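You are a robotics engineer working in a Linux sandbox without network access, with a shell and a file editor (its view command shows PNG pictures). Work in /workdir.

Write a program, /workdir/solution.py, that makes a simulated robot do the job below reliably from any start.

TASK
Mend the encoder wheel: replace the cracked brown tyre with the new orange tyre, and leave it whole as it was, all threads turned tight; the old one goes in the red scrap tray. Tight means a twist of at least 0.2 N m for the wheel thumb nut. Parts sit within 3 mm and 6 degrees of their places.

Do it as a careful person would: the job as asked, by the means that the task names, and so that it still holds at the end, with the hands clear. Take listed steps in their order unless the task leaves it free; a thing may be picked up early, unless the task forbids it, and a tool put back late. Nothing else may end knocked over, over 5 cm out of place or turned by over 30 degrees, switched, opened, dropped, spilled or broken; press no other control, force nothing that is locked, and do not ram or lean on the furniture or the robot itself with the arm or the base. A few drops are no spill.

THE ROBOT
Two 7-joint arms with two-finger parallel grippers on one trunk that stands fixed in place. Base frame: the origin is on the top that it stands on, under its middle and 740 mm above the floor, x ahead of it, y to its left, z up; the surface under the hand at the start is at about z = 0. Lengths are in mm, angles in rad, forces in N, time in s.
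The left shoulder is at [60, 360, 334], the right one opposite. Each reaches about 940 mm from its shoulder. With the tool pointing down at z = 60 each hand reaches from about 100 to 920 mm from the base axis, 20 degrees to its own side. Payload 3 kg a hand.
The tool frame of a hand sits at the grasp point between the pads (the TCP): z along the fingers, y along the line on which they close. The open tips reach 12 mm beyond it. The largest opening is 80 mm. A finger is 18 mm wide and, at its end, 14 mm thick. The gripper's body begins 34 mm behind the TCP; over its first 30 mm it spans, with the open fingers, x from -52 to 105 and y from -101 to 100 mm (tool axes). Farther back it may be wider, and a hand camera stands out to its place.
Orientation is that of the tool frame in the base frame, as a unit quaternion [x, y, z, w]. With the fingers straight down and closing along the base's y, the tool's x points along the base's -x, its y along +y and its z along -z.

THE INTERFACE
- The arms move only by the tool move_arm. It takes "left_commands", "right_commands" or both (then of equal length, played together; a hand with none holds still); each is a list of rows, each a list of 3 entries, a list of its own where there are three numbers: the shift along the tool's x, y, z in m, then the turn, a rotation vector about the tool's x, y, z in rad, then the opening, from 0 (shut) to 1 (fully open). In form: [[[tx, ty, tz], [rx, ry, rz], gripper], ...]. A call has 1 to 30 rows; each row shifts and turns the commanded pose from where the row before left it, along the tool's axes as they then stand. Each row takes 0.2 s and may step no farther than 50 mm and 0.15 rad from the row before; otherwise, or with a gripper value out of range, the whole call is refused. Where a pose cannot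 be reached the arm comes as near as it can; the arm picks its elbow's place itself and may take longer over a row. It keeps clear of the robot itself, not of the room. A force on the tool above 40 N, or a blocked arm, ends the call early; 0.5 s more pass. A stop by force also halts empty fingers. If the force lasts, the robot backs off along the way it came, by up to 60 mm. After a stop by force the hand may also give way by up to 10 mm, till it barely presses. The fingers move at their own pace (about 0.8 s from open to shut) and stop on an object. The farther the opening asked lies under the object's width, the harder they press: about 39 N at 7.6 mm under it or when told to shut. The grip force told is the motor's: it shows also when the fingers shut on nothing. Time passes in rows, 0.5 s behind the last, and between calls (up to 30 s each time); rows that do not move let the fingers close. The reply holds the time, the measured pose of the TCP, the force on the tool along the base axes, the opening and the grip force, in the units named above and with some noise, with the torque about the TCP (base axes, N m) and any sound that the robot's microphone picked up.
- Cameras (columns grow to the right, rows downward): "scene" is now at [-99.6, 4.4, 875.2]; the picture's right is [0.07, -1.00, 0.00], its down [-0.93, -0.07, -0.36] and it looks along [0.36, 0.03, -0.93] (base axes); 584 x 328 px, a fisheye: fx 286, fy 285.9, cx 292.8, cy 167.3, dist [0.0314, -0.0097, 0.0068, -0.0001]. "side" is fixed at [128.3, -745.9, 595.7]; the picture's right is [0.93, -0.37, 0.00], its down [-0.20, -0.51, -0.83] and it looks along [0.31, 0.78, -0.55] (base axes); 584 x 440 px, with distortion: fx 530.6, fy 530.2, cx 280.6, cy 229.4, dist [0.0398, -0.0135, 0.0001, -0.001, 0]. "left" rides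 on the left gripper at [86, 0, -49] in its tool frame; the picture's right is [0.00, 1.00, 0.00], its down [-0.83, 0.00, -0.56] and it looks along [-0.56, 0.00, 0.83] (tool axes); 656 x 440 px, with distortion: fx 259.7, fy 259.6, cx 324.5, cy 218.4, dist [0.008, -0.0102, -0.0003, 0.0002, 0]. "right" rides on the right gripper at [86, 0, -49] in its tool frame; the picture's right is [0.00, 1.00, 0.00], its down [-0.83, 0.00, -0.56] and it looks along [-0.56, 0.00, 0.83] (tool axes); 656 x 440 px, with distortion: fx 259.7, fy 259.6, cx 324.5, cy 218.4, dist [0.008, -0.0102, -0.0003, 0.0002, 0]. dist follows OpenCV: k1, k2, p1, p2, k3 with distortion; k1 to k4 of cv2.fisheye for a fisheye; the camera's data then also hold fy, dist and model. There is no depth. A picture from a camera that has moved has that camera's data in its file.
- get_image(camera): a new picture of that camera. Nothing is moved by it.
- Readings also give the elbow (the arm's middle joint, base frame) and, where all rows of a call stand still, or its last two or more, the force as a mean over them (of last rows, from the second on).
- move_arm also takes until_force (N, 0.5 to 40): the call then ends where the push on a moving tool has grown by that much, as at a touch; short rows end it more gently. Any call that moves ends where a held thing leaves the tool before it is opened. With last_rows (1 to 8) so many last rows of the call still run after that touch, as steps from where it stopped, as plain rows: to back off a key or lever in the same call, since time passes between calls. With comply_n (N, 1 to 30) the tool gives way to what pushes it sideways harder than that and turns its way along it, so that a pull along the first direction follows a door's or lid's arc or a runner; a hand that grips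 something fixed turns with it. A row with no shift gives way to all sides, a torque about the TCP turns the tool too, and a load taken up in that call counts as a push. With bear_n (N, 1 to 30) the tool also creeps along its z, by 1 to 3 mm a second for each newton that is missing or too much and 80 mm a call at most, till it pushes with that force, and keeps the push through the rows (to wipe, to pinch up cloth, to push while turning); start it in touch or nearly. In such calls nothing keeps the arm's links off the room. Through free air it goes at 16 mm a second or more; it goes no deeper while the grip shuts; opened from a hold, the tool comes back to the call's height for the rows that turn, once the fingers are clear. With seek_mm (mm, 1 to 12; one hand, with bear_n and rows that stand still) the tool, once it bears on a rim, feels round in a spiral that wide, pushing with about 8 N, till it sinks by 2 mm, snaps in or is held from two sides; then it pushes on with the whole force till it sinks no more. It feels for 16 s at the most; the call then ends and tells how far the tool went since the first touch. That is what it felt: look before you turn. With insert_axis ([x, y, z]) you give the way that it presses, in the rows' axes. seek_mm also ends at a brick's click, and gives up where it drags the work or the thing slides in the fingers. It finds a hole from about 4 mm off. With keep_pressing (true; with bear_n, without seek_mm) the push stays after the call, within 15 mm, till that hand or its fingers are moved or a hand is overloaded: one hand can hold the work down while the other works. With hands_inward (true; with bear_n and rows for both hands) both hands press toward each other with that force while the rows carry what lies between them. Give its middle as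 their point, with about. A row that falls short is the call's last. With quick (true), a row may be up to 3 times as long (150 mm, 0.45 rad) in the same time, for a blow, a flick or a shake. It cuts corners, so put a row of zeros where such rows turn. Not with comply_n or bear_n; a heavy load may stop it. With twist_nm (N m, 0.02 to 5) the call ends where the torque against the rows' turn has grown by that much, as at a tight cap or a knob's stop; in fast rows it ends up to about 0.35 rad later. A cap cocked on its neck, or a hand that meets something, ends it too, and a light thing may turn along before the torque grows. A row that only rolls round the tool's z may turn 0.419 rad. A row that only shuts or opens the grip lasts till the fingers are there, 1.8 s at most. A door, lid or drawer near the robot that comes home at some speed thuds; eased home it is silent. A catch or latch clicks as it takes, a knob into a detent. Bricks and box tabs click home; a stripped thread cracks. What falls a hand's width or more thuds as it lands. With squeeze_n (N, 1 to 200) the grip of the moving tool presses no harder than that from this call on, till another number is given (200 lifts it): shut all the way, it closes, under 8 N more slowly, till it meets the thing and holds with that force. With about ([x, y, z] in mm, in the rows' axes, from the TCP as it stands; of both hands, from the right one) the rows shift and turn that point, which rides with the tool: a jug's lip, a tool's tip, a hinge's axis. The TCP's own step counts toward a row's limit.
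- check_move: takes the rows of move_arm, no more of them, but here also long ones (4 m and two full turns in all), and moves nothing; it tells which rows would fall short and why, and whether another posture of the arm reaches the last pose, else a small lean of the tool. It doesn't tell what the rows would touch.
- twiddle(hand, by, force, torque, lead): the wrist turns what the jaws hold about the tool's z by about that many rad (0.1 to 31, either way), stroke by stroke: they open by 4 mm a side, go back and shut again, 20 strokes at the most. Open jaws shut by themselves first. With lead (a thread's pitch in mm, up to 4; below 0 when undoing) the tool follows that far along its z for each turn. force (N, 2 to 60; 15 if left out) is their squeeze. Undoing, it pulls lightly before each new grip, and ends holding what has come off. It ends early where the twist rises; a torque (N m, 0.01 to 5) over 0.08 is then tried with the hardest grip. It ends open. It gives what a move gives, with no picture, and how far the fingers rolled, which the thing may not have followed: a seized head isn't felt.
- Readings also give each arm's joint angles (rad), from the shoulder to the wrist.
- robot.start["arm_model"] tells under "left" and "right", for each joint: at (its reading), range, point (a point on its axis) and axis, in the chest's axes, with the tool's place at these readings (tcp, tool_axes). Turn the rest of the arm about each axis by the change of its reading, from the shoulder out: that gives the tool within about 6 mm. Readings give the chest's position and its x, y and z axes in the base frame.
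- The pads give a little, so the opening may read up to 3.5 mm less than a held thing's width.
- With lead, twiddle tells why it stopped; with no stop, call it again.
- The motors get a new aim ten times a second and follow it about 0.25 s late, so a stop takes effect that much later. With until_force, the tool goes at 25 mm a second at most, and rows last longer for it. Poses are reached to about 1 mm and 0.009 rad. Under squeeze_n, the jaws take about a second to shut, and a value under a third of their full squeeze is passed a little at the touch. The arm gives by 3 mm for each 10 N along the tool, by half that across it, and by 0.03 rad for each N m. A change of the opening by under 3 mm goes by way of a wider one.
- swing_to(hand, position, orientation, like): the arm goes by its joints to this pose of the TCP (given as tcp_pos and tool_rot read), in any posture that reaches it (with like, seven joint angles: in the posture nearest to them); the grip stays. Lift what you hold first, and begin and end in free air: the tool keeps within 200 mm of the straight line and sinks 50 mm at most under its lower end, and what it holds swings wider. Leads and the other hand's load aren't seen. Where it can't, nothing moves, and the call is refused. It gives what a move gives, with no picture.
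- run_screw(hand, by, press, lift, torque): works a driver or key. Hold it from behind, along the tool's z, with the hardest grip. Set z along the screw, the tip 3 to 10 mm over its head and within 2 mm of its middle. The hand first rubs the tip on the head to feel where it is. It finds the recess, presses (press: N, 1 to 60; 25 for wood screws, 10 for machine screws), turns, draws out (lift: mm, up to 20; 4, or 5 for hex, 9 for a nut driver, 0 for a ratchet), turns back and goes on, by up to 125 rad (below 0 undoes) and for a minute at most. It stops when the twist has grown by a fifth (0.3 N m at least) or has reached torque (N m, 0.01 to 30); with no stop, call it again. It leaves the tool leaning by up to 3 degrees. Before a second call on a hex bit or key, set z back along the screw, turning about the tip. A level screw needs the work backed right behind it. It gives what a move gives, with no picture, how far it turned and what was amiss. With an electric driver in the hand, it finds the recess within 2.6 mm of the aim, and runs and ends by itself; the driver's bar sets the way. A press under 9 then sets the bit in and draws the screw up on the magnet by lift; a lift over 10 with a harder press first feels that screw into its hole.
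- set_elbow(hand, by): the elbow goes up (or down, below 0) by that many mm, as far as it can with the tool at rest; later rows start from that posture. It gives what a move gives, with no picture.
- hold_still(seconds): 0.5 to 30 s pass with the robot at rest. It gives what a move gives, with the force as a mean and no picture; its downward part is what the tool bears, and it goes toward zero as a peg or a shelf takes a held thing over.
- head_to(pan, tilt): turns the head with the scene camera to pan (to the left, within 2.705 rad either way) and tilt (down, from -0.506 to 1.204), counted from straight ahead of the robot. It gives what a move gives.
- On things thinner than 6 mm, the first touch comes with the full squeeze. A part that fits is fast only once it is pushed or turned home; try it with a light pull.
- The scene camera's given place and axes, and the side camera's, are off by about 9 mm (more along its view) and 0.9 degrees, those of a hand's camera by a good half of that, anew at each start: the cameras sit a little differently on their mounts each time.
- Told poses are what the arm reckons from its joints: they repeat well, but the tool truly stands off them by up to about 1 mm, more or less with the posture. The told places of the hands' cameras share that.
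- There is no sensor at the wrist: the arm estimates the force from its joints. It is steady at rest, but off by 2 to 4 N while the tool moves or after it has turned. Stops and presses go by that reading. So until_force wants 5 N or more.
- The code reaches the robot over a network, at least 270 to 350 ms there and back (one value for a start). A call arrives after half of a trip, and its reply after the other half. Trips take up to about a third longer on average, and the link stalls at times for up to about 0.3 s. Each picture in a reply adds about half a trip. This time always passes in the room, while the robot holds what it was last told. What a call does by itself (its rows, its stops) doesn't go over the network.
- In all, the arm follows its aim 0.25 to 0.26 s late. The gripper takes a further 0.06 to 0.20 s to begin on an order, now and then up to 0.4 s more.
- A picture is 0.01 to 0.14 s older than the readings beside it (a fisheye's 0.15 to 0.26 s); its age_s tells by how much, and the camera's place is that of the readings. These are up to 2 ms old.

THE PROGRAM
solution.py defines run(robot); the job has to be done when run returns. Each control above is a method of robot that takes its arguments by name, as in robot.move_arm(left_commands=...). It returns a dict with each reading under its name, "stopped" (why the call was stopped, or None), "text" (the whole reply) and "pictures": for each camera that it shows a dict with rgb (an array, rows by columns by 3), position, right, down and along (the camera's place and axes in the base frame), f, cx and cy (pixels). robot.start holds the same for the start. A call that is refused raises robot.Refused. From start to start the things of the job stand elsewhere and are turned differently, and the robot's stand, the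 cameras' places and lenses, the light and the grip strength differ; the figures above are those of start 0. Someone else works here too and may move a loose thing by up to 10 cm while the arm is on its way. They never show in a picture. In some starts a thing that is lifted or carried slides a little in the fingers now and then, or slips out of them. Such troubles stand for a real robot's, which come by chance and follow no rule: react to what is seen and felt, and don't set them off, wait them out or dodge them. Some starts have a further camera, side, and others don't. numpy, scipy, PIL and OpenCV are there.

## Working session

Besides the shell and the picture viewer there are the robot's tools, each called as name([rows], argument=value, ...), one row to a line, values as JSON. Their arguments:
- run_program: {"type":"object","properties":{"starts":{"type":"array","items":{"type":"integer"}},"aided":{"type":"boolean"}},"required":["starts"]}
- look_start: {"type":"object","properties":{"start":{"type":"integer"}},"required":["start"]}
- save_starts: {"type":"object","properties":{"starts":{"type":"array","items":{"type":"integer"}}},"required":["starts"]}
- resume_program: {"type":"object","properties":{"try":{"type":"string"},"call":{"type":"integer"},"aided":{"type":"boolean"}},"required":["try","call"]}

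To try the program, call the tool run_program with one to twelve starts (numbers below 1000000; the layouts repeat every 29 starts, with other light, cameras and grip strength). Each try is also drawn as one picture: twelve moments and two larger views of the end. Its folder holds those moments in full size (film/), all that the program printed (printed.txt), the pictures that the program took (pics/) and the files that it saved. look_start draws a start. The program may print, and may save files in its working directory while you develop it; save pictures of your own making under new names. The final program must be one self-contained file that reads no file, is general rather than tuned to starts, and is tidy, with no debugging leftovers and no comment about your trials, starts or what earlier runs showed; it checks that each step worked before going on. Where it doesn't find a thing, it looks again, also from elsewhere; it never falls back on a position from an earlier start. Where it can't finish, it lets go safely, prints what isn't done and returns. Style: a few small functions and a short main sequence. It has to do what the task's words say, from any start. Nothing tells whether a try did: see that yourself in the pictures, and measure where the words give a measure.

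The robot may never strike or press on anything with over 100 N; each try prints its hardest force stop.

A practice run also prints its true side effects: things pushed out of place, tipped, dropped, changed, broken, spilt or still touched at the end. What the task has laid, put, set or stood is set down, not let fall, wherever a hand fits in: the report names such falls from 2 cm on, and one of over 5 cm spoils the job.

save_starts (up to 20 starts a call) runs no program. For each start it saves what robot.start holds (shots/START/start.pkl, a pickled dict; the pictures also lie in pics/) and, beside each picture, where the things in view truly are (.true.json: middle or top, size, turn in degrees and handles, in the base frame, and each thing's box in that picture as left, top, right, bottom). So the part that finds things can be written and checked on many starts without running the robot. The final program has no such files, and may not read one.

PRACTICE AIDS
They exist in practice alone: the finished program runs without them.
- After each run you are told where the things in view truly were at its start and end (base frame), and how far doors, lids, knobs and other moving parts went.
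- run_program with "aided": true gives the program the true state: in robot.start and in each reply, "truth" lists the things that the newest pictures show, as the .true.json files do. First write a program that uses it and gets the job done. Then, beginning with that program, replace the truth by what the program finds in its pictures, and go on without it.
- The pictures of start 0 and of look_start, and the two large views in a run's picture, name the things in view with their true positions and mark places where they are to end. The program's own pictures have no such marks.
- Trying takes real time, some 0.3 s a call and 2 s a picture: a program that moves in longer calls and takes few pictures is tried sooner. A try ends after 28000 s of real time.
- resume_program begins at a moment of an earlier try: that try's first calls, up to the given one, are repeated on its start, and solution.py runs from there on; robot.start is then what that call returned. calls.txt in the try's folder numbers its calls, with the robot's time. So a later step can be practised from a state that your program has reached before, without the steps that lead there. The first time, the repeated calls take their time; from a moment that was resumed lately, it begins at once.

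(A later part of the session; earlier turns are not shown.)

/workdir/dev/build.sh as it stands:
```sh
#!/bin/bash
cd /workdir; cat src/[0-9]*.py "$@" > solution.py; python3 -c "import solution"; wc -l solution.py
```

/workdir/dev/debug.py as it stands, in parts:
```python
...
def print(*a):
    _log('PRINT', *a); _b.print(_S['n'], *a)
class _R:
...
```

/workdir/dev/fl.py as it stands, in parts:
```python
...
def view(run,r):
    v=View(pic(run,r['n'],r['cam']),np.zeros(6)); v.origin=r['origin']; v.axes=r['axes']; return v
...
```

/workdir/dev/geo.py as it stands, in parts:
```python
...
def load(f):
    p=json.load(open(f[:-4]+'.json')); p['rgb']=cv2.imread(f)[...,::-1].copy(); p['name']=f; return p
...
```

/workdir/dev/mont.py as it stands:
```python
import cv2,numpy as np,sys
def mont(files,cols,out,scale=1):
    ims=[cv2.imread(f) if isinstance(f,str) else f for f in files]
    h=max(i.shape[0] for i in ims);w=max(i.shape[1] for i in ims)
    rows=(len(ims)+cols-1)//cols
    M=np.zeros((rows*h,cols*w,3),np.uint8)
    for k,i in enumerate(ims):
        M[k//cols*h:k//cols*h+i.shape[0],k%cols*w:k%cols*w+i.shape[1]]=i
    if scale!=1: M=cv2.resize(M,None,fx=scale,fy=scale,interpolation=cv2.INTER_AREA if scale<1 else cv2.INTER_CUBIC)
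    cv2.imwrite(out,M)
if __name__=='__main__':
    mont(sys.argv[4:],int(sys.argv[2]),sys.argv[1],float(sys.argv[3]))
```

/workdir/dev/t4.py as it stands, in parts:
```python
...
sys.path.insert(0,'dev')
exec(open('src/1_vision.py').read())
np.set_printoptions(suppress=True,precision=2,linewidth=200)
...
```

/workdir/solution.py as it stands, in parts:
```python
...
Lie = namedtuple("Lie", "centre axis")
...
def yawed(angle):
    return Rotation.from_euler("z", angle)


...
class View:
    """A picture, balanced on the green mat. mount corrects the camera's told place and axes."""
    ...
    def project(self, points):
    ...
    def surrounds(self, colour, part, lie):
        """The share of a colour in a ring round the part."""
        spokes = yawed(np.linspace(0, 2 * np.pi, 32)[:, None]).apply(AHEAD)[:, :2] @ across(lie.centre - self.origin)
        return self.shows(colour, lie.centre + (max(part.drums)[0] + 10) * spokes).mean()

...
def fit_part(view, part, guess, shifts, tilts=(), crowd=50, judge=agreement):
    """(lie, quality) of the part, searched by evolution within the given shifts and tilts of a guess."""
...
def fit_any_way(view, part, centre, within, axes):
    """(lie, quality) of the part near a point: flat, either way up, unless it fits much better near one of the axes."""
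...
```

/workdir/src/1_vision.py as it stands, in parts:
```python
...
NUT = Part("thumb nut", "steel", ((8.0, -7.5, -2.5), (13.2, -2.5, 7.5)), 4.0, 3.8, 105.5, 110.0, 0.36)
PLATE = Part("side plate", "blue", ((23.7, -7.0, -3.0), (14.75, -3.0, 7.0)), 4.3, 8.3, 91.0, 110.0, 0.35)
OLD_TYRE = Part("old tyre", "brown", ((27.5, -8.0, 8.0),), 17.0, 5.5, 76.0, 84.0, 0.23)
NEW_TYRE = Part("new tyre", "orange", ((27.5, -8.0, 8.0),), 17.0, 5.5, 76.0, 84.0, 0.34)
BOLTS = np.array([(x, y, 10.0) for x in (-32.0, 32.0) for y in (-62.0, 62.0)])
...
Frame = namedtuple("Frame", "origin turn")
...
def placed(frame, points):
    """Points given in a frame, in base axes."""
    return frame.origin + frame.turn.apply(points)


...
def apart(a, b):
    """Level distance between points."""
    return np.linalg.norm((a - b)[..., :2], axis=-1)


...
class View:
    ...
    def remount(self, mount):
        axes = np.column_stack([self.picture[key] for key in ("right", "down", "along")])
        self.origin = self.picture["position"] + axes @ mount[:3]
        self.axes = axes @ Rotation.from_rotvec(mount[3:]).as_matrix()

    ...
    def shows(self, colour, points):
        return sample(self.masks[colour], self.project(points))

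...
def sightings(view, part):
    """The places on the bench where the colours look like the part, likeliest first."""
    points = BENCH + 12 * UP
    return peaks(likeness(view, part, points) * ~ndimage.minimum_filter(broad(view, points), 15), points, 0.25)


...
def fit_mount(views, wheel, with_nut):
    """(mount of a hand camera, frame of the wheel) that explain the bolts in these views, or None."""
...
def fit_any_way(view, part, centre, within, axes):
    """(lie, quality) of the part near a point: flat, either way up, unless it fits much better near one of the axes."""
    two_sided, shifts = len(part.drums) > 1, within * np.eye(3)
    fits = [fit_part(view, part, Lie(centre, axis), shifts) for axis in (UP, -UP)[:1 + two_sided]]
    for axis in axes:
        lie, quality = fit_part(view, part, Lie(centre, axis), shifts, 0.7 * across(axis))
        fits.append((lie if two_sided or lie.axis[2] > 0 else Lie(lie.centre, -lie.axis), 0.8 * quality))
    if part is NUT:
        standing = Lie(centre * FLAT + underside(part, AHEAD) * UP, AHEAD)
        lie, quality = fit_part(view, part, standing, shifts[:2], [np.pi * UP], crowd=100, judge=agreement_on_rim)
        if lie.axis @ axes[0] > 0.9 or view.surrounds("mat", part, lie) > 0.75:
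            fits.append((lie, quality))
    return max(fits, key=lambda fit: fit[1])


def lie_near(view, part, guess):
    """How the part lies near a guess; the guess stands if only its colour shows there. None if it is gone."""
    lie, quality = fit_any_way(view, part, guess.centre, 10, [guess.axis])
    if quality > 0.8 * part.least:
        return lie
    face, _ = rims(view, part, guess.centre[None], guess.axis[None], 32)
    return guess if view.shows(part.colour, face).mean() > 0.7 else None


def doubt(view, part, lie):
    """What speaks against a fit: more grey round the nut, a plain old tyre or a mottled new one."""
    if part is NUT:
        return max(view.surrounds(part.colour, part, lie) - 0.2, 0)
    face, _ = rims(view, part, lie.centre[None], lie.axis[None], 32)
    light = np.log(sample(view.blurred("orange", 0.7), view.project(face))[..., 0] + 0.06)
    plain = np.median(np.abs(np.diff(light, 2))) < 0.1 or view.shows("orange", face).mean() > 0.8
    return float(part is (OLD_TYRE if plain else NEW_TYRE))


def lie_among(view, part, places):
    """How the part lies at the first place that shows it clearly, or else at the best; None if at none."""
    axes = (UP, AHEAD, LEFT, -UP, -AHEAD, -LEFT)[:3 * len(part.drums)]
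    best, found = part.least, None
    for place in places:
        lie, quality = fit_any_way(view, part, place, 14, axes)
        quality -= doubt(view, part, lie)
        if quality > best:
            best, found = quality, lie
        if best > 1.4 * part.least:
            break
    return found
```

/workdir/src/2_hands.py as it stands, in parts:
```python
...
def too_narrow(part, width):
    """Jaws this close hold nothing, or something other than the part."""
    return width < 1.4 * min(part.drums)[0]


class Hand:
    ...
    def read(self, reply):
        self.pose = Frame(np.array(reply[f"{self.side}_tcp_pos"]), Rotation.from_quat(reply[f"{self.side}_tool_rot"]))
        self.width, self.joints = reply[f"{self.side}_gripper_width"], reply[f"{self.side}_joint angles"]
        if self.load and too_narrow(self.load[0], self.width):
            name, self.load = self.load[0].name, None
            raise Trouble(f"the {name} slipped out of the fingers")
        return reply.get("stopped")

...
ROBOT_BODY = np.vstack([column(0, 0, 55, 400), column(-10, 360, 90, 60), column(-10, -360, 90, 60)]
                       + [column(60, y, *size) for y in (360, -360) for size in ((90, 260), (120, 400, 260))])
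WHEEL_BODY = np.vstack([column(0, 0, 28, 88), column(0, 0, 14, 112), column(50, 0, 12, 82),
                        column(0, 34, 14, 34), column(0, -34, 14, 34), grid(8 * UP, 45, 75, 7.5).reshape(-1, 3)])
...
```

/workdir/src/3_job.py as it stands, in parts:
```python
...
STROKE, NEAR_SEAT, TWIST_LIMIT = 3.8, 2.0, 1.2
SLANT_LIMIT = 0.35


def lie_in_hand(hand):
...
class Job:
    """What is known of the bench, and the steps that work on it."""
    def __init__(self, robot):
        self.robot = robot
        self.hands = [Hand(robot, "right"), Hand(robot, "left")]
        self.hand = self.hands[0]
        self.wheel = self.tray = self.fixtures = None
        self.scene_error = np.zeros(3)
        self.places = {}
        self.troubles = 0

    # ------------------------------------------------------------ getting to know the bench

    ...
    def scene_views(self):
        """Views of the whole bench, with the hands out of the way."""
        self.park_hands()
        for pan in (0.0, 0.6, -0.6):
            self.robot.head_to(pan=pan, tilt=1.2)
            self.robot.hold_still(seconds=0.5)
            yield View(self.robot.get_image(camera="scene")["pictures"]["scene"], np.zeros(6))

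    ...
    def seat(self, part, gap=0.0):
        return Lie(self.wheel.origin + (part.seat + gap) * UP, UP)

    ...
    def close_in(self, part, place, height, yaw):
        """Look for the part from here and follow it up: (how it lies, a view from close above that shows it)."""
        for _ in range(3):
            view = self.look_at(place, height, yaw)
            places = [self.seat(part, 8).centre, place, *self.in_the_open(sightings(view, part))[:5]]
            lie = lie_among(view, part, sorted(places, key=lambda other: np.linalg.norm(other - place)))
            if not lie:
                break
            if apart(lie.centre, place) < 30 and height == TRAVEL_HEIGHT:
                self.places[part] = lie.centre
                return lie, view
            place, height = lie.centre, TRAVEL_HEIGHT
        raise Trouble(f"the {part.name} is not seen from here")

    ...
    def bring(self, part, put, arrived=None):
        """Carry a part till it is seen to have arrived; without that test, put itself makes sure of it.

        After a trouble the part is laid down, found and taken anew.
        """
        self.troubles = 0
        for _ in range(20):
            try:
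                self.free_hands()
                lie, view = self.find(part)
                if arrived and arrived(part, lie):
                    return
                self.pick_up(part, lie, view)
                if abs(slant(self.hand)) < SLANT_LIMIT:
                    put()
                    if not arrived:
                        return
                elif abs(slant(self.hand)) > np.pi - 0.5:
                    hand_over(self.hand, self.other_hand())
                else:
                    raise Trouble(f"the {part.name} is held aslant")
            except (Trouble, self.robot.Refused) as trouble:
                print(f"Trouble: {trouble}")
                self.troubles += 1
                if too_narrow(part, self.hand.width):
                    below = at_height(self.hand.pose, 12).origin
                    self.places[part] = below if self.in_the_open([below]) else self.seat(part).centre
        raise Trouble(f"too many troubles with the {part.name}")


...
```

run_program(starts=[519155,749416,503938,402689,296097,93765,197245,551985,705929,624550,495869,808796])

```text
start 519155: the program ran to its end; ended at 952 s after 568 calls; force stops 0; side effects: none; picture: runs/060_start519155/film.png
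truly, at the start (base frame, mm): new orange tyre middle [152.0, 264.0, 8.0], turned -99.0 degrees; blue side plate middle [170.0, 50.0, 91.0], turned -90.0 degrees; wheel thumb nut middle [170.0, 50.0, 105.0], turned -90.0 degrees; cracked brown tyre middle [170.0, 50.0, 76.0], turned -90.0 degrees; scrap top [220.0, -185.0, 4.0], turned -90.0 degrees; leaflet middle [483.0, 49.0, 133.0], turned -91.0 degrees; smooth black tyre middle [285.0, 250.0, 8.0], turned -90.0 degrees
truly, at the end (base frame, mm): new orange tyre middle [170.0, 50.0, 76.0], turned 149.0 degrees; blue side plate middle [169.0, 50.0, 91.0], turned -85.0 degrees; wheel thumb nut middle [170.0, 50.0, 105.0], turned 119.0 degrees; cracked brown tyre middle [220.0, -186.0, 12.0], turned -90.0 degrees; scrap top [220.0, -185.0, 4.0], turned -90.0 degrees
Trouble: the fingers did not get down to the new tyre
Trouble: the new tyre is held aslant
Trouble: something is in the way of the new tyre
Trouble: something is in the way of the new tyre
The wheel has its new tyre, the nut is tight, and the old tyre is in the tray.

start 749416: the program ran to its end; ended at 757 s after 417 calls; force stops 0; side effects: none; picture: runs/060_start749416/film.png
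truly, at the start (base frame, mm): new orange tyre middle [292.0, 269.0, 8.0], turned -3.0 degrees; blue side plate middle [270.0, 50.0, 91.0], turned -90.0 degrees; wheel thumb nut middle [270.0, 50.0, 105.0], turned -90.0 degrees; cracked brown tyre middle [270.0, 50.0, 76.0], turned -90.0 degrees; scrap top [320.0, -185.0, 4.0], turned -90.0 degrees; leaflet middle [572.0, 92.0, 133.0], turned -87.0 degrees; smooth black tyre middle [385.0, 250.0, 8.0], turned -90.0 degrees; red scrap tray middle [320.0, -185.0, 14.0], turned -90.0 degrees
truly, at the end (base frame, mm): new orange tyre middle [270.0, 50.0, 76.0], turned -125.0 degrees; blue side plate middle [270.0, 50.0, 91.0], turned 125.0 degrees; wheel thumb nut middle [270.0, 50.0, 105.0], turned -85.0 degrees; cracked brown tyre middle [317.0, -184.0, 12.0], turned -90.0 degrees; scrap top [320.0, -185.0, 4.0], turned -90.0 degrees
Trouble: the side plate has moved
The wheel has its new tyre, the nut is tight, and the old tyre is in the tray.

start 503938: the program ran to its end; ended at 871 s after 463 calls; force stops 0; side effects: none; picture: runs/060_start503938/film.png
truly, at the start (base frame, mm): new orange tyre middle [229.0, 256.0, 8.0], turned 67.0 degrees; blue side plate middle [220.0, 50.0, 91.0], turned -90.0 degrees; wheel thumb nut middle [220.0, 50.0, 105.0], turned -90.0 degrees; cracked brown tyre middle [220.0, 50.0, 76.0], turned -90.0 degrees; scrap top [270.0, -185.0, 4.0], turned -90.0 degrees; leaflet middle [506.0, -49.0, 133.0], turned -84.0 degrees; smooth black tyre middle [335.0, 250.0, 8.0], turned -90.0 degrees; red scrap tray middle [270.0, -185.0, 14.0], turned -90.0 degrees
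truly, at the end (base frame, mm): new orange tyre middle [220.0, 50.0, 76.0], turned -85.0 degrees; blue side plate middle [220.0, 51.0, 91.0], turned -108.0 degrees; wheel thumb nut middle [220.0, 50.0, 105.0], turned 124.0 degrees; cracked brown tyre middle [269.0, -185.0, 12.0], turned -90.0 degrees; scrap top [270.0, -185.0, 4.0], turned -90.0 degrees
The wheel has its new tyre, the nut is tight, and the old tyre is in the tray.

start 402689: the program ran to its end; ended at 830 s after 440 calls; force stops 0; side effects: none; picture: runs/060_start402689/film.png
truly, at the start (base frame, mm): new orange tyre middle [209.0, 265.0, 8.0], turned 46.0 degrees; blue side plate middle [220.0, 50.0, 91.0], turned -90.0 degrees; wheel thumb nut middle [220.0, 50.0, 105.0], turned -90.0 degrees; cracked brown tyre middle [220.0, 50.0, 76.0], turned -90.0 degrees; scrap top [270.0, -185.0, 4.0], turned -90.0 degrees; leaflet middle [494.0, 2.0, 133.0], turned -91.0 degrees; red scrap tray middle [270.0, -185.0, 14.0], turned -90.0 degrees
truly, at the end (base frame, mm): new orange tyre middle [220.0, 50.0, 76.0], turned -107.0 degrees; blue side plate middle [220.0, 50.0, 91.0], turned -79.0 degrees; wheel thumb nut middle [220.0, 50.0, 105.0], turned 72.0 degrees; cracked brown tyre middle [268.0, -185.0, 12.0], turned -90.0 degrees; scrap top [270.0, -185.0, 4.0], turned -90.0 degrees
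The wheel has its new tyre, the nut is tight, and the old tyre is in the tray.

start 296097: the program ran to its end; ended at 841 s after 461 calls; force stops 0; side effects: none; picture: runs/060_start296097/film.png
truly, at the start (base frame, mm): new orange tyre middle [138.0, 184.0, 8.0], turned -109.0 degrees; blue side plate middle [270.0, -50.0, 91.0], turned -90.0 degrees; wheel thumb nut middle [270.0, -50.0, 105.0], turned -90.0 degrees; cracked brown tyre middle [270.0, -50.0, 76.0], turned -90.0 degrees; scrap top [320.0, -285.0, 4.0], turned -90.0 degrees; leaflet middle [540.0, -28.0, 133.0], turned -86.0 degrees; smooth black tyre middle [385.0, 150.0, 8.0], turned -90.0 degrees; red scrap tray middle [320.0, -285.0, 14.0], turned -90.0 degrees; core tube middle [365.0, -565.0, 26.0], turned -90.0 degrees; plunger needle middle [295.0, -560.0, 29.0], turned -90.0 degrees; core tube middle [361.0, -625.0, 26.0], turned -90.0 degrees
truly, at the end (base frame, mm): new orange tyre middle [270.0, -50.0, 76.0], turned 160.0 degrees; blue side plate middle [270.0, -50.0, 91.0], turned -108.0 degrees; wheel thumb nut middle [270.0, -50.0, 105.0], turned 155.0 degrees; cracked brown tyre middle [319.0, -285.0, 12.0], turned -90.0 degrees; scrap top [320.0, -285.0, 4.0], turned -90.0 degrees
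The wheel has its new tyre, the nut is tight, and the old tyre is in the tray.

start 93765: the program ran to its end; ended at 6368 s after 3161 calls; force stops 0; side effects: none; picture: runs/060_start93765/film.png
truly, at the start (base frame, mm): new orange tyre middle [307.0, 384.0, 8.0], turned -11.0 degrees; blue side plate middle [220.0, 100.0, 91.0], turned -90.0 degrees; wheel thumb nut middle [220.0, 100.0, 105.0], turned -90.0 degrees; cracked brown tyre middle [220.0, 100.0, 76.0], turned -90.0 degrees; scrap top [270.0, -135.0, 4.0], turned -90.0 degrees; leaflet middle [521.0, 19.0, 133.0], turned -92.0 degrees; red scrap tray middle [270.0, -135.0, 14.0], turned -90.0 degrees; smooth black tyre middle [335.0, 300.0, 8.0], turned -90.0 degrees
truly, at the end (base frame, mm): new orange tyre middle [220.0, 100.0, 76.0], turned -87.0 degrees; blue side plate middle [219.0, 100.0, 91.0], turned 164.0 degrees; wheel thumb nut middle [316.0, -61.0, 14.0], turned 132.0 degrees; cracked brown tyre middle [268.0, -137.0, 12.0], turned -89.0 degrees; scrap top [270.0, -137.0, 4.0], turned -91.0 degrees; red scrap tray middle [270.0, -137.0, 14.0], turned -91.0 degrees; leaflet middle [521.0, 19.0, 133.0], turned -92.0 degrees; smooth black tyre middle [335.0, 300.0, 8.0], turned -90.0 degrees
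Trouble: the thumb nut slipped out of the fingers
Trouble: the thumb nut has moved
Trouble: the thumb nut has moved
Trouble: the thumb nut has moved
Trouble: the thumb nut has moved
Trouble: the thumb nut has moved
Trouble: the thumb nut has moved
Trouble: the thumb nut has moved
Trouble: the thumb nut has moved
Trouble: the thumb nut has moved
Trouble: the thumb nut has moved
Trouble: the thumb nut has moved
Trouble: the thumb nut has moved
Trouble: the thumb nut has moved
Trouble: the thumb nut has moved
Trouble: the thumb nut has moved
Trouble: the thumb nut has moved
Trouble: the thumb nut has moved
Trouble: the thumb nut has moved
Trouble: the thumb nut has moved
Trouble: the thumb nut has moved
Stopped: too many troubles with the thumb nut. Not done: screw the thumb nut tight; see that the old tyre is still in the tray; move the hands clear

start 197245: the program ran to its end; ended at 700 s after 409 calls; force stops 0; side effects: none; picture: runs/060_start197245/film.png
truly, at the start (base frame, mm): new orange tyre middle [229.0, 274.0, 8.0], turned 116.0 degrees; blue side plate middle [270.0, 50.0, 91.0], turned -90.0 degrees; wheel thumb nut middle [270.0, 50.0, 105.0], turned -90.0 degrees; cracked brown tyre middle [270.0, 50.0, 76.0], turned -90.0 degrees; scrap top [320.0, -185.0, 4.0], turned -90.0 degrees; leaflet middle [579.0, -32.0, 133.0], turned -92.0 degrees; smooth black tyre middle [385.0, 250.0, 8.0], turned -90.0 degrees; red scrap tray middle [320.0, -185.0, 14.0], turned -90.0 degrees
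truly, at the end (base frame, mm): new orange tyre middle [270.0, 50.0, 76.0], turned -52.0 degrees; blue side plate middle [270.0, 50.0, 91.0], turned -79.0 degrees; wheel thumb nut middle [270.0, 50.0, 105.0], turned -9.0 degrees; cracked brown tyre middle [319.0, -185.0, 12.0], turned -90.0 degrees; scrap top [320.0, -185.0, 4.0], turned -90.0 degrees
Trouble: the new tyre slipped out of the fingers
The wheel has its new tyre, the nut is tight, and the old tyre is in the tray.

start 551985: the program ran to its end; ended at 703 s after 395 calls; force stops 0; side effects: none; picture: runs/060_start551985/film.png
truly, at the start (base frame, mm): new orange tyre middle [220.0, 338.0, 8.0], turned 117.0 degrees; blue side plate middle [270.0, 150.0, 91.0], turned -90.0 degrees; wheel thumb nut middle [270.0, 150.0, 105.0], turned -90.0 degrees; cracked brown tyre middle [270.0, 150.0, 76.0], turned -90.0 degrees; scrap top [320.0, -85.0, 4.0], turned -90.0 degrees; leaflet middle [560.0, 88.0, 133.0], turned -92.0 degrees; smooth black tyre middle [385.0, 350.0, 8.0], turned -90.0 degrees; red scrap tray middle [320.0, -85.0, 14.0], turned -90.0 degrees
truly, at the end (base frame, mm): new orange tyre middle [270.0, 150.0, 76.0], turned -35.0 degrees; blue side plate middle [269.0, 150.0, 91.0], turned -93.0 degrees; wheel thumb nut middle [270.0, 150.0, 105.0], turned -131.0 degrees; cracked brown tyre middle [319.0, -85.0, 12.0], turned -90.0 degrees; scrap top [320.0, -85.0, 4.0], turned -90.0 degrees
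The wheel has its new tyre, the nut is tight, and the old tyre is in the tray.

start 705929: the program ran to its end; ended at 1035 s after 588 calls; force stops 1, the hardest at 40 N; side effects: none; picture: runs/060_start705929/film.png
truly, at the start (base frame, mm): new orange tyre middle [164.0, 201.0, 8.0], turned -107.0 degrees; blue side plate middle [270.0, -50.0, 91.0], turned -90.0 degrees; wheel thumb nut middle [270.0, -50.0, 105.0], turned -90.0 degrees; cracked brown tyre middle [270.0, -50.0, 76.0], turned -90.0 degrees; scrap top [320.0, -285.0, 4.0], turned -90.0 degrees; smooth black tyre middle [385.0, 150.0, 8.0], turned -90.0 degrees; leaflet middle [548.0, -127.0, 133.0], turned -101.0 degrees; red scrap tray middle [320.0, -285.0, 14.0], turned -90.0 degrees
truly, at the end (base frame, mm): new orange tyre middle [270.0, -50.0, 76.0], turned 112.0 degrees; blue side plate middle [270.0, -50.0, 91.0], turned 133.0 degrees; wheel thumb nut middle [270.0, -50.0, 105.0], turned -44.0 degrees; cracked brown tyre middle [319.0, -286.0, 12.0], turned -90.0 degrees; scrap top [320.0, -285.0, 4.0], turned -90.0 degrees
Trouble: the thumb nut has moved
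Trouble: the thumb nut slipped out of the fingers
Trouble: the thumb nut slipped out of the fingers
Trouble: the thumb nut slipped out of the fingers
Trouble: the thumb nut slipped out of the fingers
The wheel has its new tyre, the nut is tight, and the old tyre is in the tray.

start 624550: the program ran to its end; ended at 810 s after 447 calls; force stops 0; side effects: none; picture: runs/060_start624550/film.png
truly, at the start (base frame, mm): new orange tyre middle [234.0, 198.0, 8.0], turned 41.0 degrees; blue side plate middle [220.0, 50.0, 91.0], turned -90.0 degrees; wheel thumb nut middle [220.0, 50.0, 105.0], turned -90.0 degrees; cracked brown tyre middle [220.0, 50.0, 76.0], turned -90.0 degrees; scrap top [270.0, -185.0, 4.0], turned -90.0 degrees; leaflet middle [478.0, -48.0, 133.0], turned -87.0 degrees; smooth black tyre middle [335.0, 250.0, 8.0], turned -90.0 degrees; red scrap tray middle [270.0, -185.0, 14.0], turned -90.0 degrees
truly, at the end (base frame, mm): new orange tyre middle [220.0, 50.0, 76.0], turned -80.0 degrees; blue side plate middle [220.0, 50.0, 91.0], turned -102.0 degrees; wheel thumb nut middle [220.0, 50.0, 105.0], turned -53.0 degrees; cracked brown tyre middle [267.0, -185.0, 12.0], turned -90.0 degrees; scrap top [270.0, -185.0, 4.0], turned -90.0 degrees
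The wheel has its new tyre, the nut is tight, and the old tyre is in the tray.

start 495869: the program ran to its end; ended at 918 s after 527 calls; force stops 0; side effects: none; picture: runs/060_start495869/film.png
truly, at the start (base frame, mm): new orange tyre middle [292.0, 269.0, 8.0], turned -3.0 degrees; blue side plate middle [270.0, 50.0, 91.0], turned -90.0 degrees; wheel thumb nut middle [270.0, 50.0, 105.0], turned -90.0 degrees; cracked brown tyre middle [270.0, 50.0, 76.0], turned -90.0 degrees; scrap top [320.0, -185.0, 4.0], turned -90.0 degrees; leaflet middle [572.0, 92.0, 133.0], turned -87.0 degrees; red scrap tray middle [320.0, -185.0, 14.0], turned -90.0 degrees
truly, at the end (base frame, mm): new orange tyre middle [270.0, 50.0, 76.0], turned -129.0 degrees; blue side plate middle [269.0, 50.0, 91.0], turned 23.0 degrees; wheel thumb nut middle [270.0, 50.0, 105.0], turned 77.0 degrees; cracked brown tyre middle [319.0, -185.0, 12.0], turned -90.0 degrees; scrap top [320.0, -185.0, 4.0], turned -90.0 degrees
Trouble: the side plate slipped out of the fingers
Trouble: the thumb nut slipped out of the fingers
The wheel has its new tyre, the nut is tight, and the old tyre is in the tray.

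start 808796: the program ran to its end; ended at 732 s after 392 calls; force stops 0; side effects: none; picture: runs/060_start808796/film.png
truly, at the start (base frame, mm): new orange tyre middle [116.0, 125.0, 8.0], turned -54.0 degrees; blue side plate middle [270.0, 50.0, 91.0], turned -90.0 degrees; wheel thumb nut middle [270.0, 50.0, 105.0], turned -90.0 degrees; cracked brown tyre middle [270.0, 50.0, 76.0], turned -90.0 degrees; scrap top [320.0, -185.0, 4.0], turned -90.0 degrees; leaflet middle [562.0, 18.0, 133.0], turned -96.0 degrees; smooth black tyre middle [385.0, 250.0, 8.0], turned -90.0 degrees; red scrap tray middle [320.0, -185.0, 14.0], turned -90.0 degrees
truly, at the end (base frame, mm): new orange tyre middle [270.0, 50.0, 76.0], turned 108.0 degrees; blue side plate middle [270.0, 50.0, 91.0], turned -77.0 degrees; wheel thumb nut middle [270.0, 50.0, 105.0], turned -30.0 degrees; cracked brown tyre middle [319.0, -186.0, 12.0], turned -90.0 degrees; scrap top [320.0, -185.0, 4.0], turned -90.0 degrees
The wheel has its new tyre, the nut is tight, and the old tyre is in the tray.
```

```bash
cd /workdir; cat > dev/s4.py <<'EOF'
import sys,glob,json,cv2,numpy as np
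sys.path.insert(0,'dev'); sys.path.insert(0,'.')
from mont import mont
import solution as S
T=np.array([316.,-61,13.5])
fs=sorted(glob.glob('runs/060_start93765/pics/*.json'),key=lambda f:int(f.split('/')[-1].split('_')[0]))
rows=[]
for f in fs:
    if 'true' in f: continue
    n,cam=f.split('/')[-1][:-5].split('_'); j=json.load(open(f))
    if cam in('left','right'):
        p=np.array(j['position']);a=np.array(j['along']); aim=p+a*(12-p[2])/a[2]
        rows.append((int(n),cam[0],p.round().astype(int).tolist(),aim[:2].round().astype(int).tolist()))
print(len(rows))
for r in rows:
    if r[0]>300 and r[2][2]<150: print(r,end=' ')
print()
for r in rows:
    if 300<r[0]<720: print(r,end=' ')
EOF
python3 dev/s4.py
```

```text
319
(306, 'r', [283, 302, 111], [301, 366]) (308, 'r', [284, 300, 86], [297, 349]) (320, 'r', [133, 101, 149], [226, 100]) (322, 'r', [134, 101, 149], [227, 100]) (340, 'r', [173, -121, 111], [173, -54]) (342, 'r', [173, -121, 89], [173, -69]) (372, 'r', [268, -102, 107], [324, -69]) (390, 'r', [223, 53, 131], [212, 58]) (713, 'r', [268, -120, 107], [319, -82]) (724, 'r', [279, -84, 143], [298, -80]) (948, 'r', [274, -134, 111], [308, -76]) (1520, 'r', [274, -135, 110], [308, -78]) (1522, 'r', [275, -136, 87], [300, -91]) (1533, 'r', [320, -153, 108], [328, -89]) (1840, 'r', [301, -37, 65], [252, 47]) (1851, 'r', [270, -49, 82], [245, 34]) (1977, 'r', [284, -46, 82], [247, 33]) (1988, 'r', [297, -36, 65], [252, 50]) (2251, 'r', [276, -128, 108], [318, -78]) (2531, 'r', [377, 0, 52], [297, -66]) (2565, 'r', [270, -116, 107], [317, -72]) (2576, 'r', [268, -113, 107], [323, -79]) (2787, 'r', [265, -116, 107], [317, -80]) (2821, 'r', [262, -104, 107], [321, -77]) (3240, 'r', [300, -37, 64], [251, 47]) 
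(306, 'r', [283, 302, 111], [301, 366]) (308, 'r', [284, 300, 86], [297, 349]) (316, 'r', [134, 102, 198], [261, 100]) (318, 'r', [132, 101, 150], [226, 100]) (320, 'r', [133, 101, 149], [226, 100]) (322, 'r', [134, 101, 149], [227, 100]) (329, 'r', [134, 101, 199], [260, 100]) (334, 'r', [88, -35, 199], [215, -35]) (340, 'r', [173, -121, 111], [173, -54]) (342, 'r', [173, -121, 89], [173, -69]) (349, 'r', [134, 101, 197], [261, 101]) (352, 'r', [134, 101, 180], [247, 100]) (361, 'r', [133, 101, 200], [259, 99]) (365, 'r', [241, -58, 200], [369, -59]) (372, 'r', [268, -102, 107], [324, -69]) (377, 'r', [372, -140, 199], [330, -21]) (381, 'r', [266, -28, 199], [227, 90]) (388, 'r', [222, 54, 154], [209, 60]) (390, 'r', [223, 53, 131], [212, 58]) (396, 'r', [320, 92, 199], [219, 15]) (401, 'r', [320, 92, 280], [175, -20]) (406, 'r', [384, -21, 199], [284, -99]) (412, 'r', [184, -12, 278], [327, 97]) (417, 'r', [248, -112, 199], [347, -34]) (436, 'r', [386, -11, 199], [285, -89]) (567, 'r', [174, 95, 199], [72, 16]) (572, 'r', [256, 93, 200], [156, 16]) (580, 'r', [106, 67, 199], [225, 19]) (586, 'r', [279, 169, 198], [397, 121]) (629, 'r', [218, -53, 200], [100, -6]) (697, 'r', [106, 208, 198], [59, 90]) (702, 'r', [262, -62, 199], [380, -110]) (706, 'r', [244, -28, 199], [362, -76]) (713, 'r', [268, -120, 107], [319, -82]) (718, 'r', [265, -19, 199], [371, -91]) 
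```

```bash
cd /workdir; cat > dev/s5.py <<'EOF'
import sys,glob,json,cv2,numpy as np
sys.path.insert(0,'dev'); sys.path.insert(0,'.')
from mont import mont
import solution as S
from multiprocessing import Pool
T=np.array([316.,-61,13.2]); A=S.yawed(np.radians(132+90)).apply(S.AHEAD)
def load(n,run='060_start93765'):
    f=glob.glob(f'runs/{run}/pics/{n:03d}_*.png')[0]; j=json.load(open(f[:-3]+'json'))
    j={k:(np.array(v) if isinstance(v,list) else v) for k,v in j.items()}; j['rgb']=cv2.imread(f)[...,::-1].copy()
    return S.View(j,np.zeros(6))
def one(n):
    v=load(n); P=S.NUT
    lie,q=S.fit_part(v,P,S.Lie(T,S.AHEAD),12*np.eye(3)[:2],[np.pi*S.UP],crowd=100,judge=S.agreement_on_rim)
    l2,q2=S.fit_any_way(v,P,T,12,[lie.axis])
    u,w=v.project(T).astype(int); im=cv2.copyMakeBorder(v.picture['rgb'][...,::-1],200,200,200,200,0); r=70
    im=cv2.resize(im[w+200-r:w+200+r,u+200-r:u+200+r],(280,280),interpolation=cv2.INTER_CUBIC); cv2.putText(im,str(n),(4,16),0,.6,(0,255,255),2)
    return im,f'{n} rim {lie.centre.round()} {lie.axis.round(2)} q {q:.2f} mat {v.surrounds("mat",P,lie):.2f} red {v.surrounds("red",P,lie):.2f} steel {v.surrounds("steel",P,lie):.2f} | any {l2.centre.round()} {l2.axis.round(2)} {q2:.2f}'
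if __name__=='__main__':
    R=Pool(6).map(one,[365,372,377,406,417,706,713,948,1520,1522,1533,2531,2565,2821])
    for r in R: print(r[1])
    ex=[cv2.resize(load(n).picture['rgb'][...,::-1][:,108:548],(280,280),interpolation=cv2.INTER_AREA) for n in (388,724,1840,1851)]
    mont([r[0] for r in R]+ex,6,'dev/a.png')
EOF
nproc; time OMP_NUM_THREADS=1 python3 dev/s5.py
```

```text
2
365 rim [319. -64.  13.] [0.73 0.68 0.  ] q 0.54 mat 0.65 red 0.23 steel 0.00 | any [319. -64.  13.] [0.73 0.68 0.  ] 0.54
372 rim [321. -59.  13.] [0.65 0.76 0.  ] q 0.39 mat 0.66 red 0.34 steel 0.00 | any [321. -59.  13.] [0.65 0.76 0.  ] 0.39
377 rim [319. -54.  13.] [-0.85 -0.52  0.  ] q 0.54 mat 0.69 red 0.22 steel 0.00 | any [319. -54.  13.] [-0.85 -0.52  0.  ] 0.54
406 rim [311. -58.  13.] [0.77 0.64 0.  ] q 0.52 mat 0.57 red 0.21 steel 0.00 | any [311. -58.  13.] [0.77 0.64 0.  ] 0.52
417 rim [320. -62.  13.] [0.67 0.74 0.  ] q 0.47 mat 0.62 red 0.31 steel 0.00 | any [320. -62.  13.] [0.67 0.74 0.  ] 0.47
706 rim [317. -65.  13.] [0.71 0.7  0.  ] q 0.64 mat 0.66 red 0.23 steel 0.00 | any [317. -65.  13.] [0.71 0.7  0.  ] 0.64
713 rim [325. -56.  13.] [0.58 0.81 0.  ] q 0.27 mat 0.57 red 0.38 steel 0.00 | any [325. -56.  13.] [0.58 0.81 0.  ] 0.27
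948 rim [323. -55.  13.] [0.65 0.76 0.  ] q 0.27 mat 0.56 red 0.41 steel 0.00 | any [323. -55.  13.] [0.65 0.76 0.  ] 0.27
1520 rim [325. -53.  13.] [0.6 0.8 0. ] q 0.29 mat 0.56 red 0.40 steel 0.03 | any [325. -53.  13.] [0.6 0.8 0. ] 0.29
1522 rim [328. -50.  13.] [0.7  0.72 0.  ] q 0.22 mat 0.53 red 0.47 steel 0.00 | any [328. -50.  13.] [0.7  0.72 0.  ] 0.22
1533 rim [319. -51.  13.] [0.68 0.74 0.  ] q 0.25 mat 0.59 red 0.34 steel 0.00 | any [319. -51.  13.] [0.68 0.74 0.  ] 0.25
2531 rim [318. -66.  13.] [-0.8   0.59  0.  ] q 0.21 mat 0.41 red 0.22 steel 0.22 | any [314. -57.  23.] [ 0.  0. -1.] 0.35
2565 rim [325. -56.  13.] [0.61 0.8  0.  ] q 0.30 mat 0.56 red 0.34 steel 0.00 | any [325. -56.  13.] [0.61 0.8  0.  ] 0.30
2821 rim [323. -60.  13.] [0.71 0.71 0.  ] q 0.39 mat 0.64 red 0.31 steel 0.01 | any [323. -60.  13.] [0.71 0.71 0.  ] 0.39
real	0m9.109s
user	0m16.304s
sys	0m0.745s
```

View /workdir/dev/a.png

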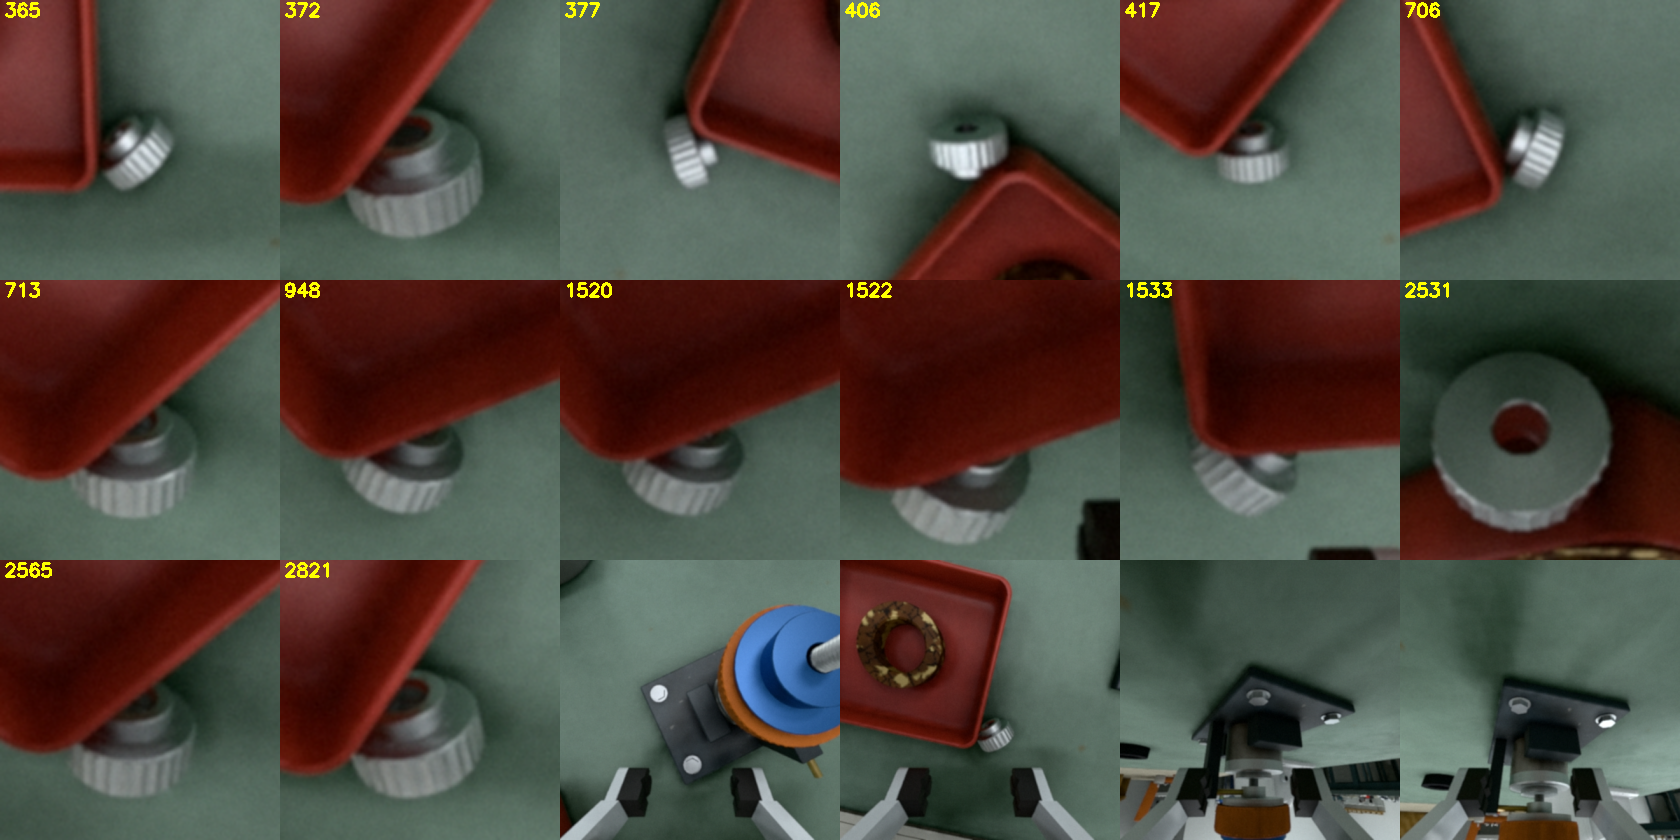

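```bash
cd /workdir; cp -r src old/src_060; python3 - <<'EOF'
def sub(f,a,b):
    s=open(f).read(); assert s.count(a)==1,(f,a,s.count(a)); open(f,'w').write(s.replace(a,b))
v='src/1_vision.py'; h='src/2_hands.py'; f='src/3_job.py'
sub(v,'''view.surrounds("mat", part, lie) > 0.75:''','''sum(view.surrounds(colour, part, lie) for colour in ("mat", "red")) > 0.75:''')
sub(v,'''    """How the part lies near a guess; the guess stands if only its colour shows there. None if it is gone."""
''','''    """How the part lies near a guess, which stands if a weak fit or the colour bears it out. None if it is gone."""
''')
sub(v,'''    return guess if view.shows(part.colour, face).mean() > 0.7 else None
''','''    agrees = quality > 0.5 * part.least and np.linalg.norm(lie.centre - guess.centre) < 5
    return guess if agrees or view.shows(part.colour, face).mean() > 0.7 else None
''')
sub(h,'''        if self.load and too_narrow(''','''        self.clock = reply["clock"]
        if self.load and too_narrow(''')
sub(f,'''SLANT_LIMIT = 0.35
''','''SLANT_LIMIT = 0.35
PATIENCE = 1400.0
''')
sub(f,'''        self.troubles = 0
        for _ in range(20):
''','''        self.troubles, deadline = 0, self.hand.clock + PATIENCE
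        for _ in range(20):
''')
sub(f,'''                self.troubles += 1
''','''                self.troubles += 1
                if self.hand.clock > deadline:
                    break
''')
EOF
dev/build.sh; cat > dev/s6.py <<'EOF'
from s5 import *
import os
cal=[int(os.path.basename(f)[:3]) for f in sorted(glob.glob('runs/060_start93765/pics/0[1-9][0-9]_right.png'))][:6]
mount,wheel=S.fit_mount([load(n) for n in cal],S.Frame(np.array([220.,100,0]),S.yawed(0)),True)
def one(n):
    v=load(n); v.remount(mount); P=S.NUT
    if v.origin[2]>150:
        lie=S.lie_among(v,P,sorted(S.sightings(v,P),key=lambda p:S.apart(p,T))[:1]); kind='among'
    else:
        lie=S.lie_near(v,P,S.Lie(T+[1,0,0],np.array([.74,.67,0]))); kind='near'
    return f'{n} {kind} {lie and (lie.centre.round(1),lie.axis.round(2))}'
if __name__=='__main__':
    print(wheel.origin)
    for r in Pool(2).map(one,[365,377,406,417,436,702,706,718,372,713,948,1520,1522,1533,2531,2565,2821]): print(r)
    for n in (388,724,1840,1851,1977):
        p=load(n).picture; x=-.83*p['down']-.56*p['along']; z=-.56*p['down']+.83*p['along']
        print(n,'aimed grip',(p['position']-86*x+49*z-45*S.UP).round())
    print(S.placed(wheel,S.BOLTS).round())
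EOF
time OMP_NUM_THREADS=1 python3 dev/s6.py
```

```text
1185 solution.py
[220.27469351 100.15768283   0.        ]
365 among (array([316.6, -60.8,  13.2]), array([0.76, 0.65, 0.  ]))
377 among (array([317.1, -61.8,  13.2]), array([0.8 , 0.59, 0.  ]))
406 among (array([315.6, -61.1,  13.2]), array([0.74, 0.67, 0.  ]))
417 among (array([316.1, -60.9,  13.2]), array([0.74, 0.67, 0.  ]))
436 among (array([315.3, -61.3,  13.2]), array([0.75, 0.66, 0.  ]))
702 among (array([316.4, -60.4,  13.2]), array([0.75, 0.66, 0.  ]))
706 among (array([317.2, -60.8,  13.2]), array([0.68, 0.73, 0.  ]))
718 among (array([315.8, -60.7,  13.2]), array([0.75, 0.66, 0.  ]))
372 near (array([316.2, -60. ,  13.2]), array([0.71, 0.7 , 0.  ]))
713 near (array([317. , -61. ,  13.2]), array([0.74, 0.67, 0.  ]))
948 near (array([317. , -61. ,  13.2]), array([0.74, 0.67, 0.  ]))
1520 near (array([316.5, -59.8,  13.2]), array([0.73, 0.68, 0.  ]))
1522 near (array([317. , -61. ,  13.2]), array([0.74, 0.67, 0.  ]))
1533 near (array([317. , -61. ,  13.2]), array([0.74, 0.67, 0.  ]))
2531 near (array([317.4, -59.2,  15.1]), array([0.75, 0.66, 0.03]))
2565 near (array([317. , -61. ,  13.2]), array([0.74, 0.67, 0.  ]))
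2821 near (array([316.6, -60. ,  13.2]), array([0.71, 0.71, 0.  ]))
388 aimed grip [253.  38.  16.]
724 aimed grip [335. -73.  16.]
1840 aimed grip [251.  48.  16.]
1851 aimed grip [242.  44.  15.]
1977 aimed grip [244.  42.  16.]
[[188.  38.  10.]
 [189. 162.  10.]
 [252.  38.  10.]
 [253. 162.  10.]]
real	0m15.337s
user	0m25.534s
sys	0m0.575s
```

```bash
cd /workdir; python3 - <<'EOF'
def sub(f,a,b):
    s=open(f).read(); assert s.count(a)==1,(f,a,s.count(a)); open(f,'w').write(s.replace(a,b))
v='src/1_vision.py'; f='src/3_job.py'
sub(v,'def lie_among(view, part, places):','def lie_among(view, part, places, bolts):')
sub(v,'quality -= doubt(view, part, lie)','quality -= doubt(view, part, lie, bolts)')
sub(v,'''def doubt(view, part, lie):
    """What speaks against a fit: more grey round the nut, a plain old tyre or a mottled new one."""
    if part is NUT:
        return max(view.surrounds(part.colour, part, lie) - 0.2, 0)
''','''def doubt(view, part, lie, bolts):
    """What speaks against a fit: a nut amid more grey or where a bolt is, a plain old tyre or a mottled new one."""
    if part is NUT:
        return max(view.surrounds(part.colour, part, lie) - 0.2, float(apart(bolts, lie.centre).min() < 13))
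''')
sub(f,'''            lie = lie_among(view, part, sorted(places, key=lambda other: np.linalg.norm(other - place)))
''','''            places.sort(key=lambda other: np.linalg.norm(other - place))
            lie = lie_among(view, part, places, placed(self.wheel, BOLTS))
''')
import glob,os
pics=sorted(int(os.path.basename(p).split('_')[0]) for p in glob.glob('runs/060_start93765/pics/*.png'))[4:]
if len(glob.glob('runs/060_start93765/pics/000_*.png'))==3: pics=sorted(int(os.path.basename(p).split('_')[0]) for p in glob.glob('runs/060_start93765/pics/*.png'))[3:]
calls=[l.split() for l in open('runs/060_start93765/calls.txt') if 'get_image' in l]
for p,c in zip(pics,calls):
    if 345<p<375: print(p,c)
EOF
cat > dev/rimtray.py <<'EOF'


# ================= development: go on from the nut at the tray =================
def run(robot):
    global PATIENCE
    PATIENCE = 250
    try:
        robot = _R(robot)
        job = Job(robot)
        job.wheel = Frame(np.array([220.3, 100.2, 0]), yawed(0)); job.tray = Frame(np.array([270., -135, 0]), yawed(0))
        job.places = {NUT: np.array([316., -61, 12]), PLATE: job.seat(PLATE).centre, OLD_TYRE: np.array([268., -137, 12]), NEW_TYRE: job.seat(NEW_TYRE).centre}
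        back = np.array([(x, y, z) for x in range(456, 620, 16) for y in range(-600, 200, 16) for z in range(20, 300, 45) if z < 3 * (x - 440)], float)
        for h in job.hands: h.backdrop = back
        job.fixtures = np.vstack([ROBOT_BODY, back, placed(job.wheel, WHEEL_BODY)])
        job.hand.opening = 42
        job.bring(NUT, job.put_on)
        print('done')
    except Exception:
        print(_tb.format_exc())
EOF
dev/build.sh dev/debug.py dev/rimtray.py; python3 -c "
import pickle,glob; print(pickle.load(open(glob.glob('/workdir/shots/*/start.pkl')[0],'rb'))['clock'])"
```

```text
349 ['305', '577.5', 's', 'get_image']
352 ['307', '580.2', 's', 'get_image']
361 ['316', '596.8', 's', 'get_image']
365 ['320', '602.0', 's', 'get_image']
372 ['326', '617.7', 's', 'get_image']
1277 solution.py
0.0
```

resume_program(try="060_start93765", call=320)

```text
start 93765: the program ran to its end; ended at 965 s after 152 calls; force stops 0; side effects: none; picture: runs/061_start93765/film.png
truly, at the start (base frame, mm): new orange tyre middle [307.0, 384.0, 8.0], turned -11.0 degrees; blue side plate middle [220.0, 100.0, 91.0], turned -90.0 degrees; wheel thumb nut middle [220.0, 100.0, 105.0], turned -90.0 degrees; cracked brown tyre middle [220.0, 100.0, 76.0], turned -90.0 degrees; scrap top [270.0, -135.0, 4.0], turned -90.0 degrees; leaflet middle [521.0, 19.0, 133.0], turned -92.0 degrees; red scrap tray middle [270.0, -135.0, 14.0], turned -90.0 degrees; smooth black tyre middle [335.0, 300.0, 8.0], turned -90.0 degrees
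truly, at the end (base frame, mm): new orange tyre middle [220.0, 100.0, 76.0], turned -87.0 degrees; blue side plate middle [219.0, 100.0, 91.0], turned 164.0 degrees; wheel thumb nut middle [316.0, -61.0, 14.0], turned 132.0 degrees; cracked brown tyre middle [266.0, -138.0, 12.0], turned -88.0 degrees; scrap top [268.0, -138.0, 4.0], turned -90.0 degrees; red scrap tray middle [268.0, -138.0, 14.0], turned -90.0 degrees; leaflet middle [521.0, 19.0, 133.0], turned -92.0 degrees; core tube middle [315.0, -415.0, 26.0], turned -90.0 degrees; smooth black tyre middle [335.0, 300.0, 8.0], turned -90.0 degrees; small blue seal middle [172.0, -395.0, 4.0], turned -90.0 degrees; needle holder middle [245.0, -455.0, 14.0], turned -90.0 degrees; core tube middle [311.0, -475.0, 26.0], turned -90.0 degrees; plunger needle middle [245.0, -500.0, 29.0], turned -90.0 degrees
28 Trouble: the fingers did not get down to the thumb nut
42 Trouble: the fingers did not get down to the thumb nut
75 Trouble: the fingers did not get down to the thumb nut
89 Trouble: the fingers did not get down to the thumb nut
152 Trouble: the fingers did not get down to the thumb nut
152 Traceback (most recent call last):
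  File "solution.py", line 1274, in run
    job.bring(NUT, job.put_on)
    ~~~~~~~~~^^^^^^^^^^^^^^^^^
  File "solution.py", line 1249, in g
    _log('>>>', name, *[x.name for x in a if isinstance(x, Part)]); return f(self, *a, **k)
                                                                           ~^^^^^^^^^^^^^^^
  File "solution.py", line 1164, in bring
    raise Trouble(f"too many troubles with the {part.name}")
<run_path>.Trouble: too many troubles with the thumb nut
```

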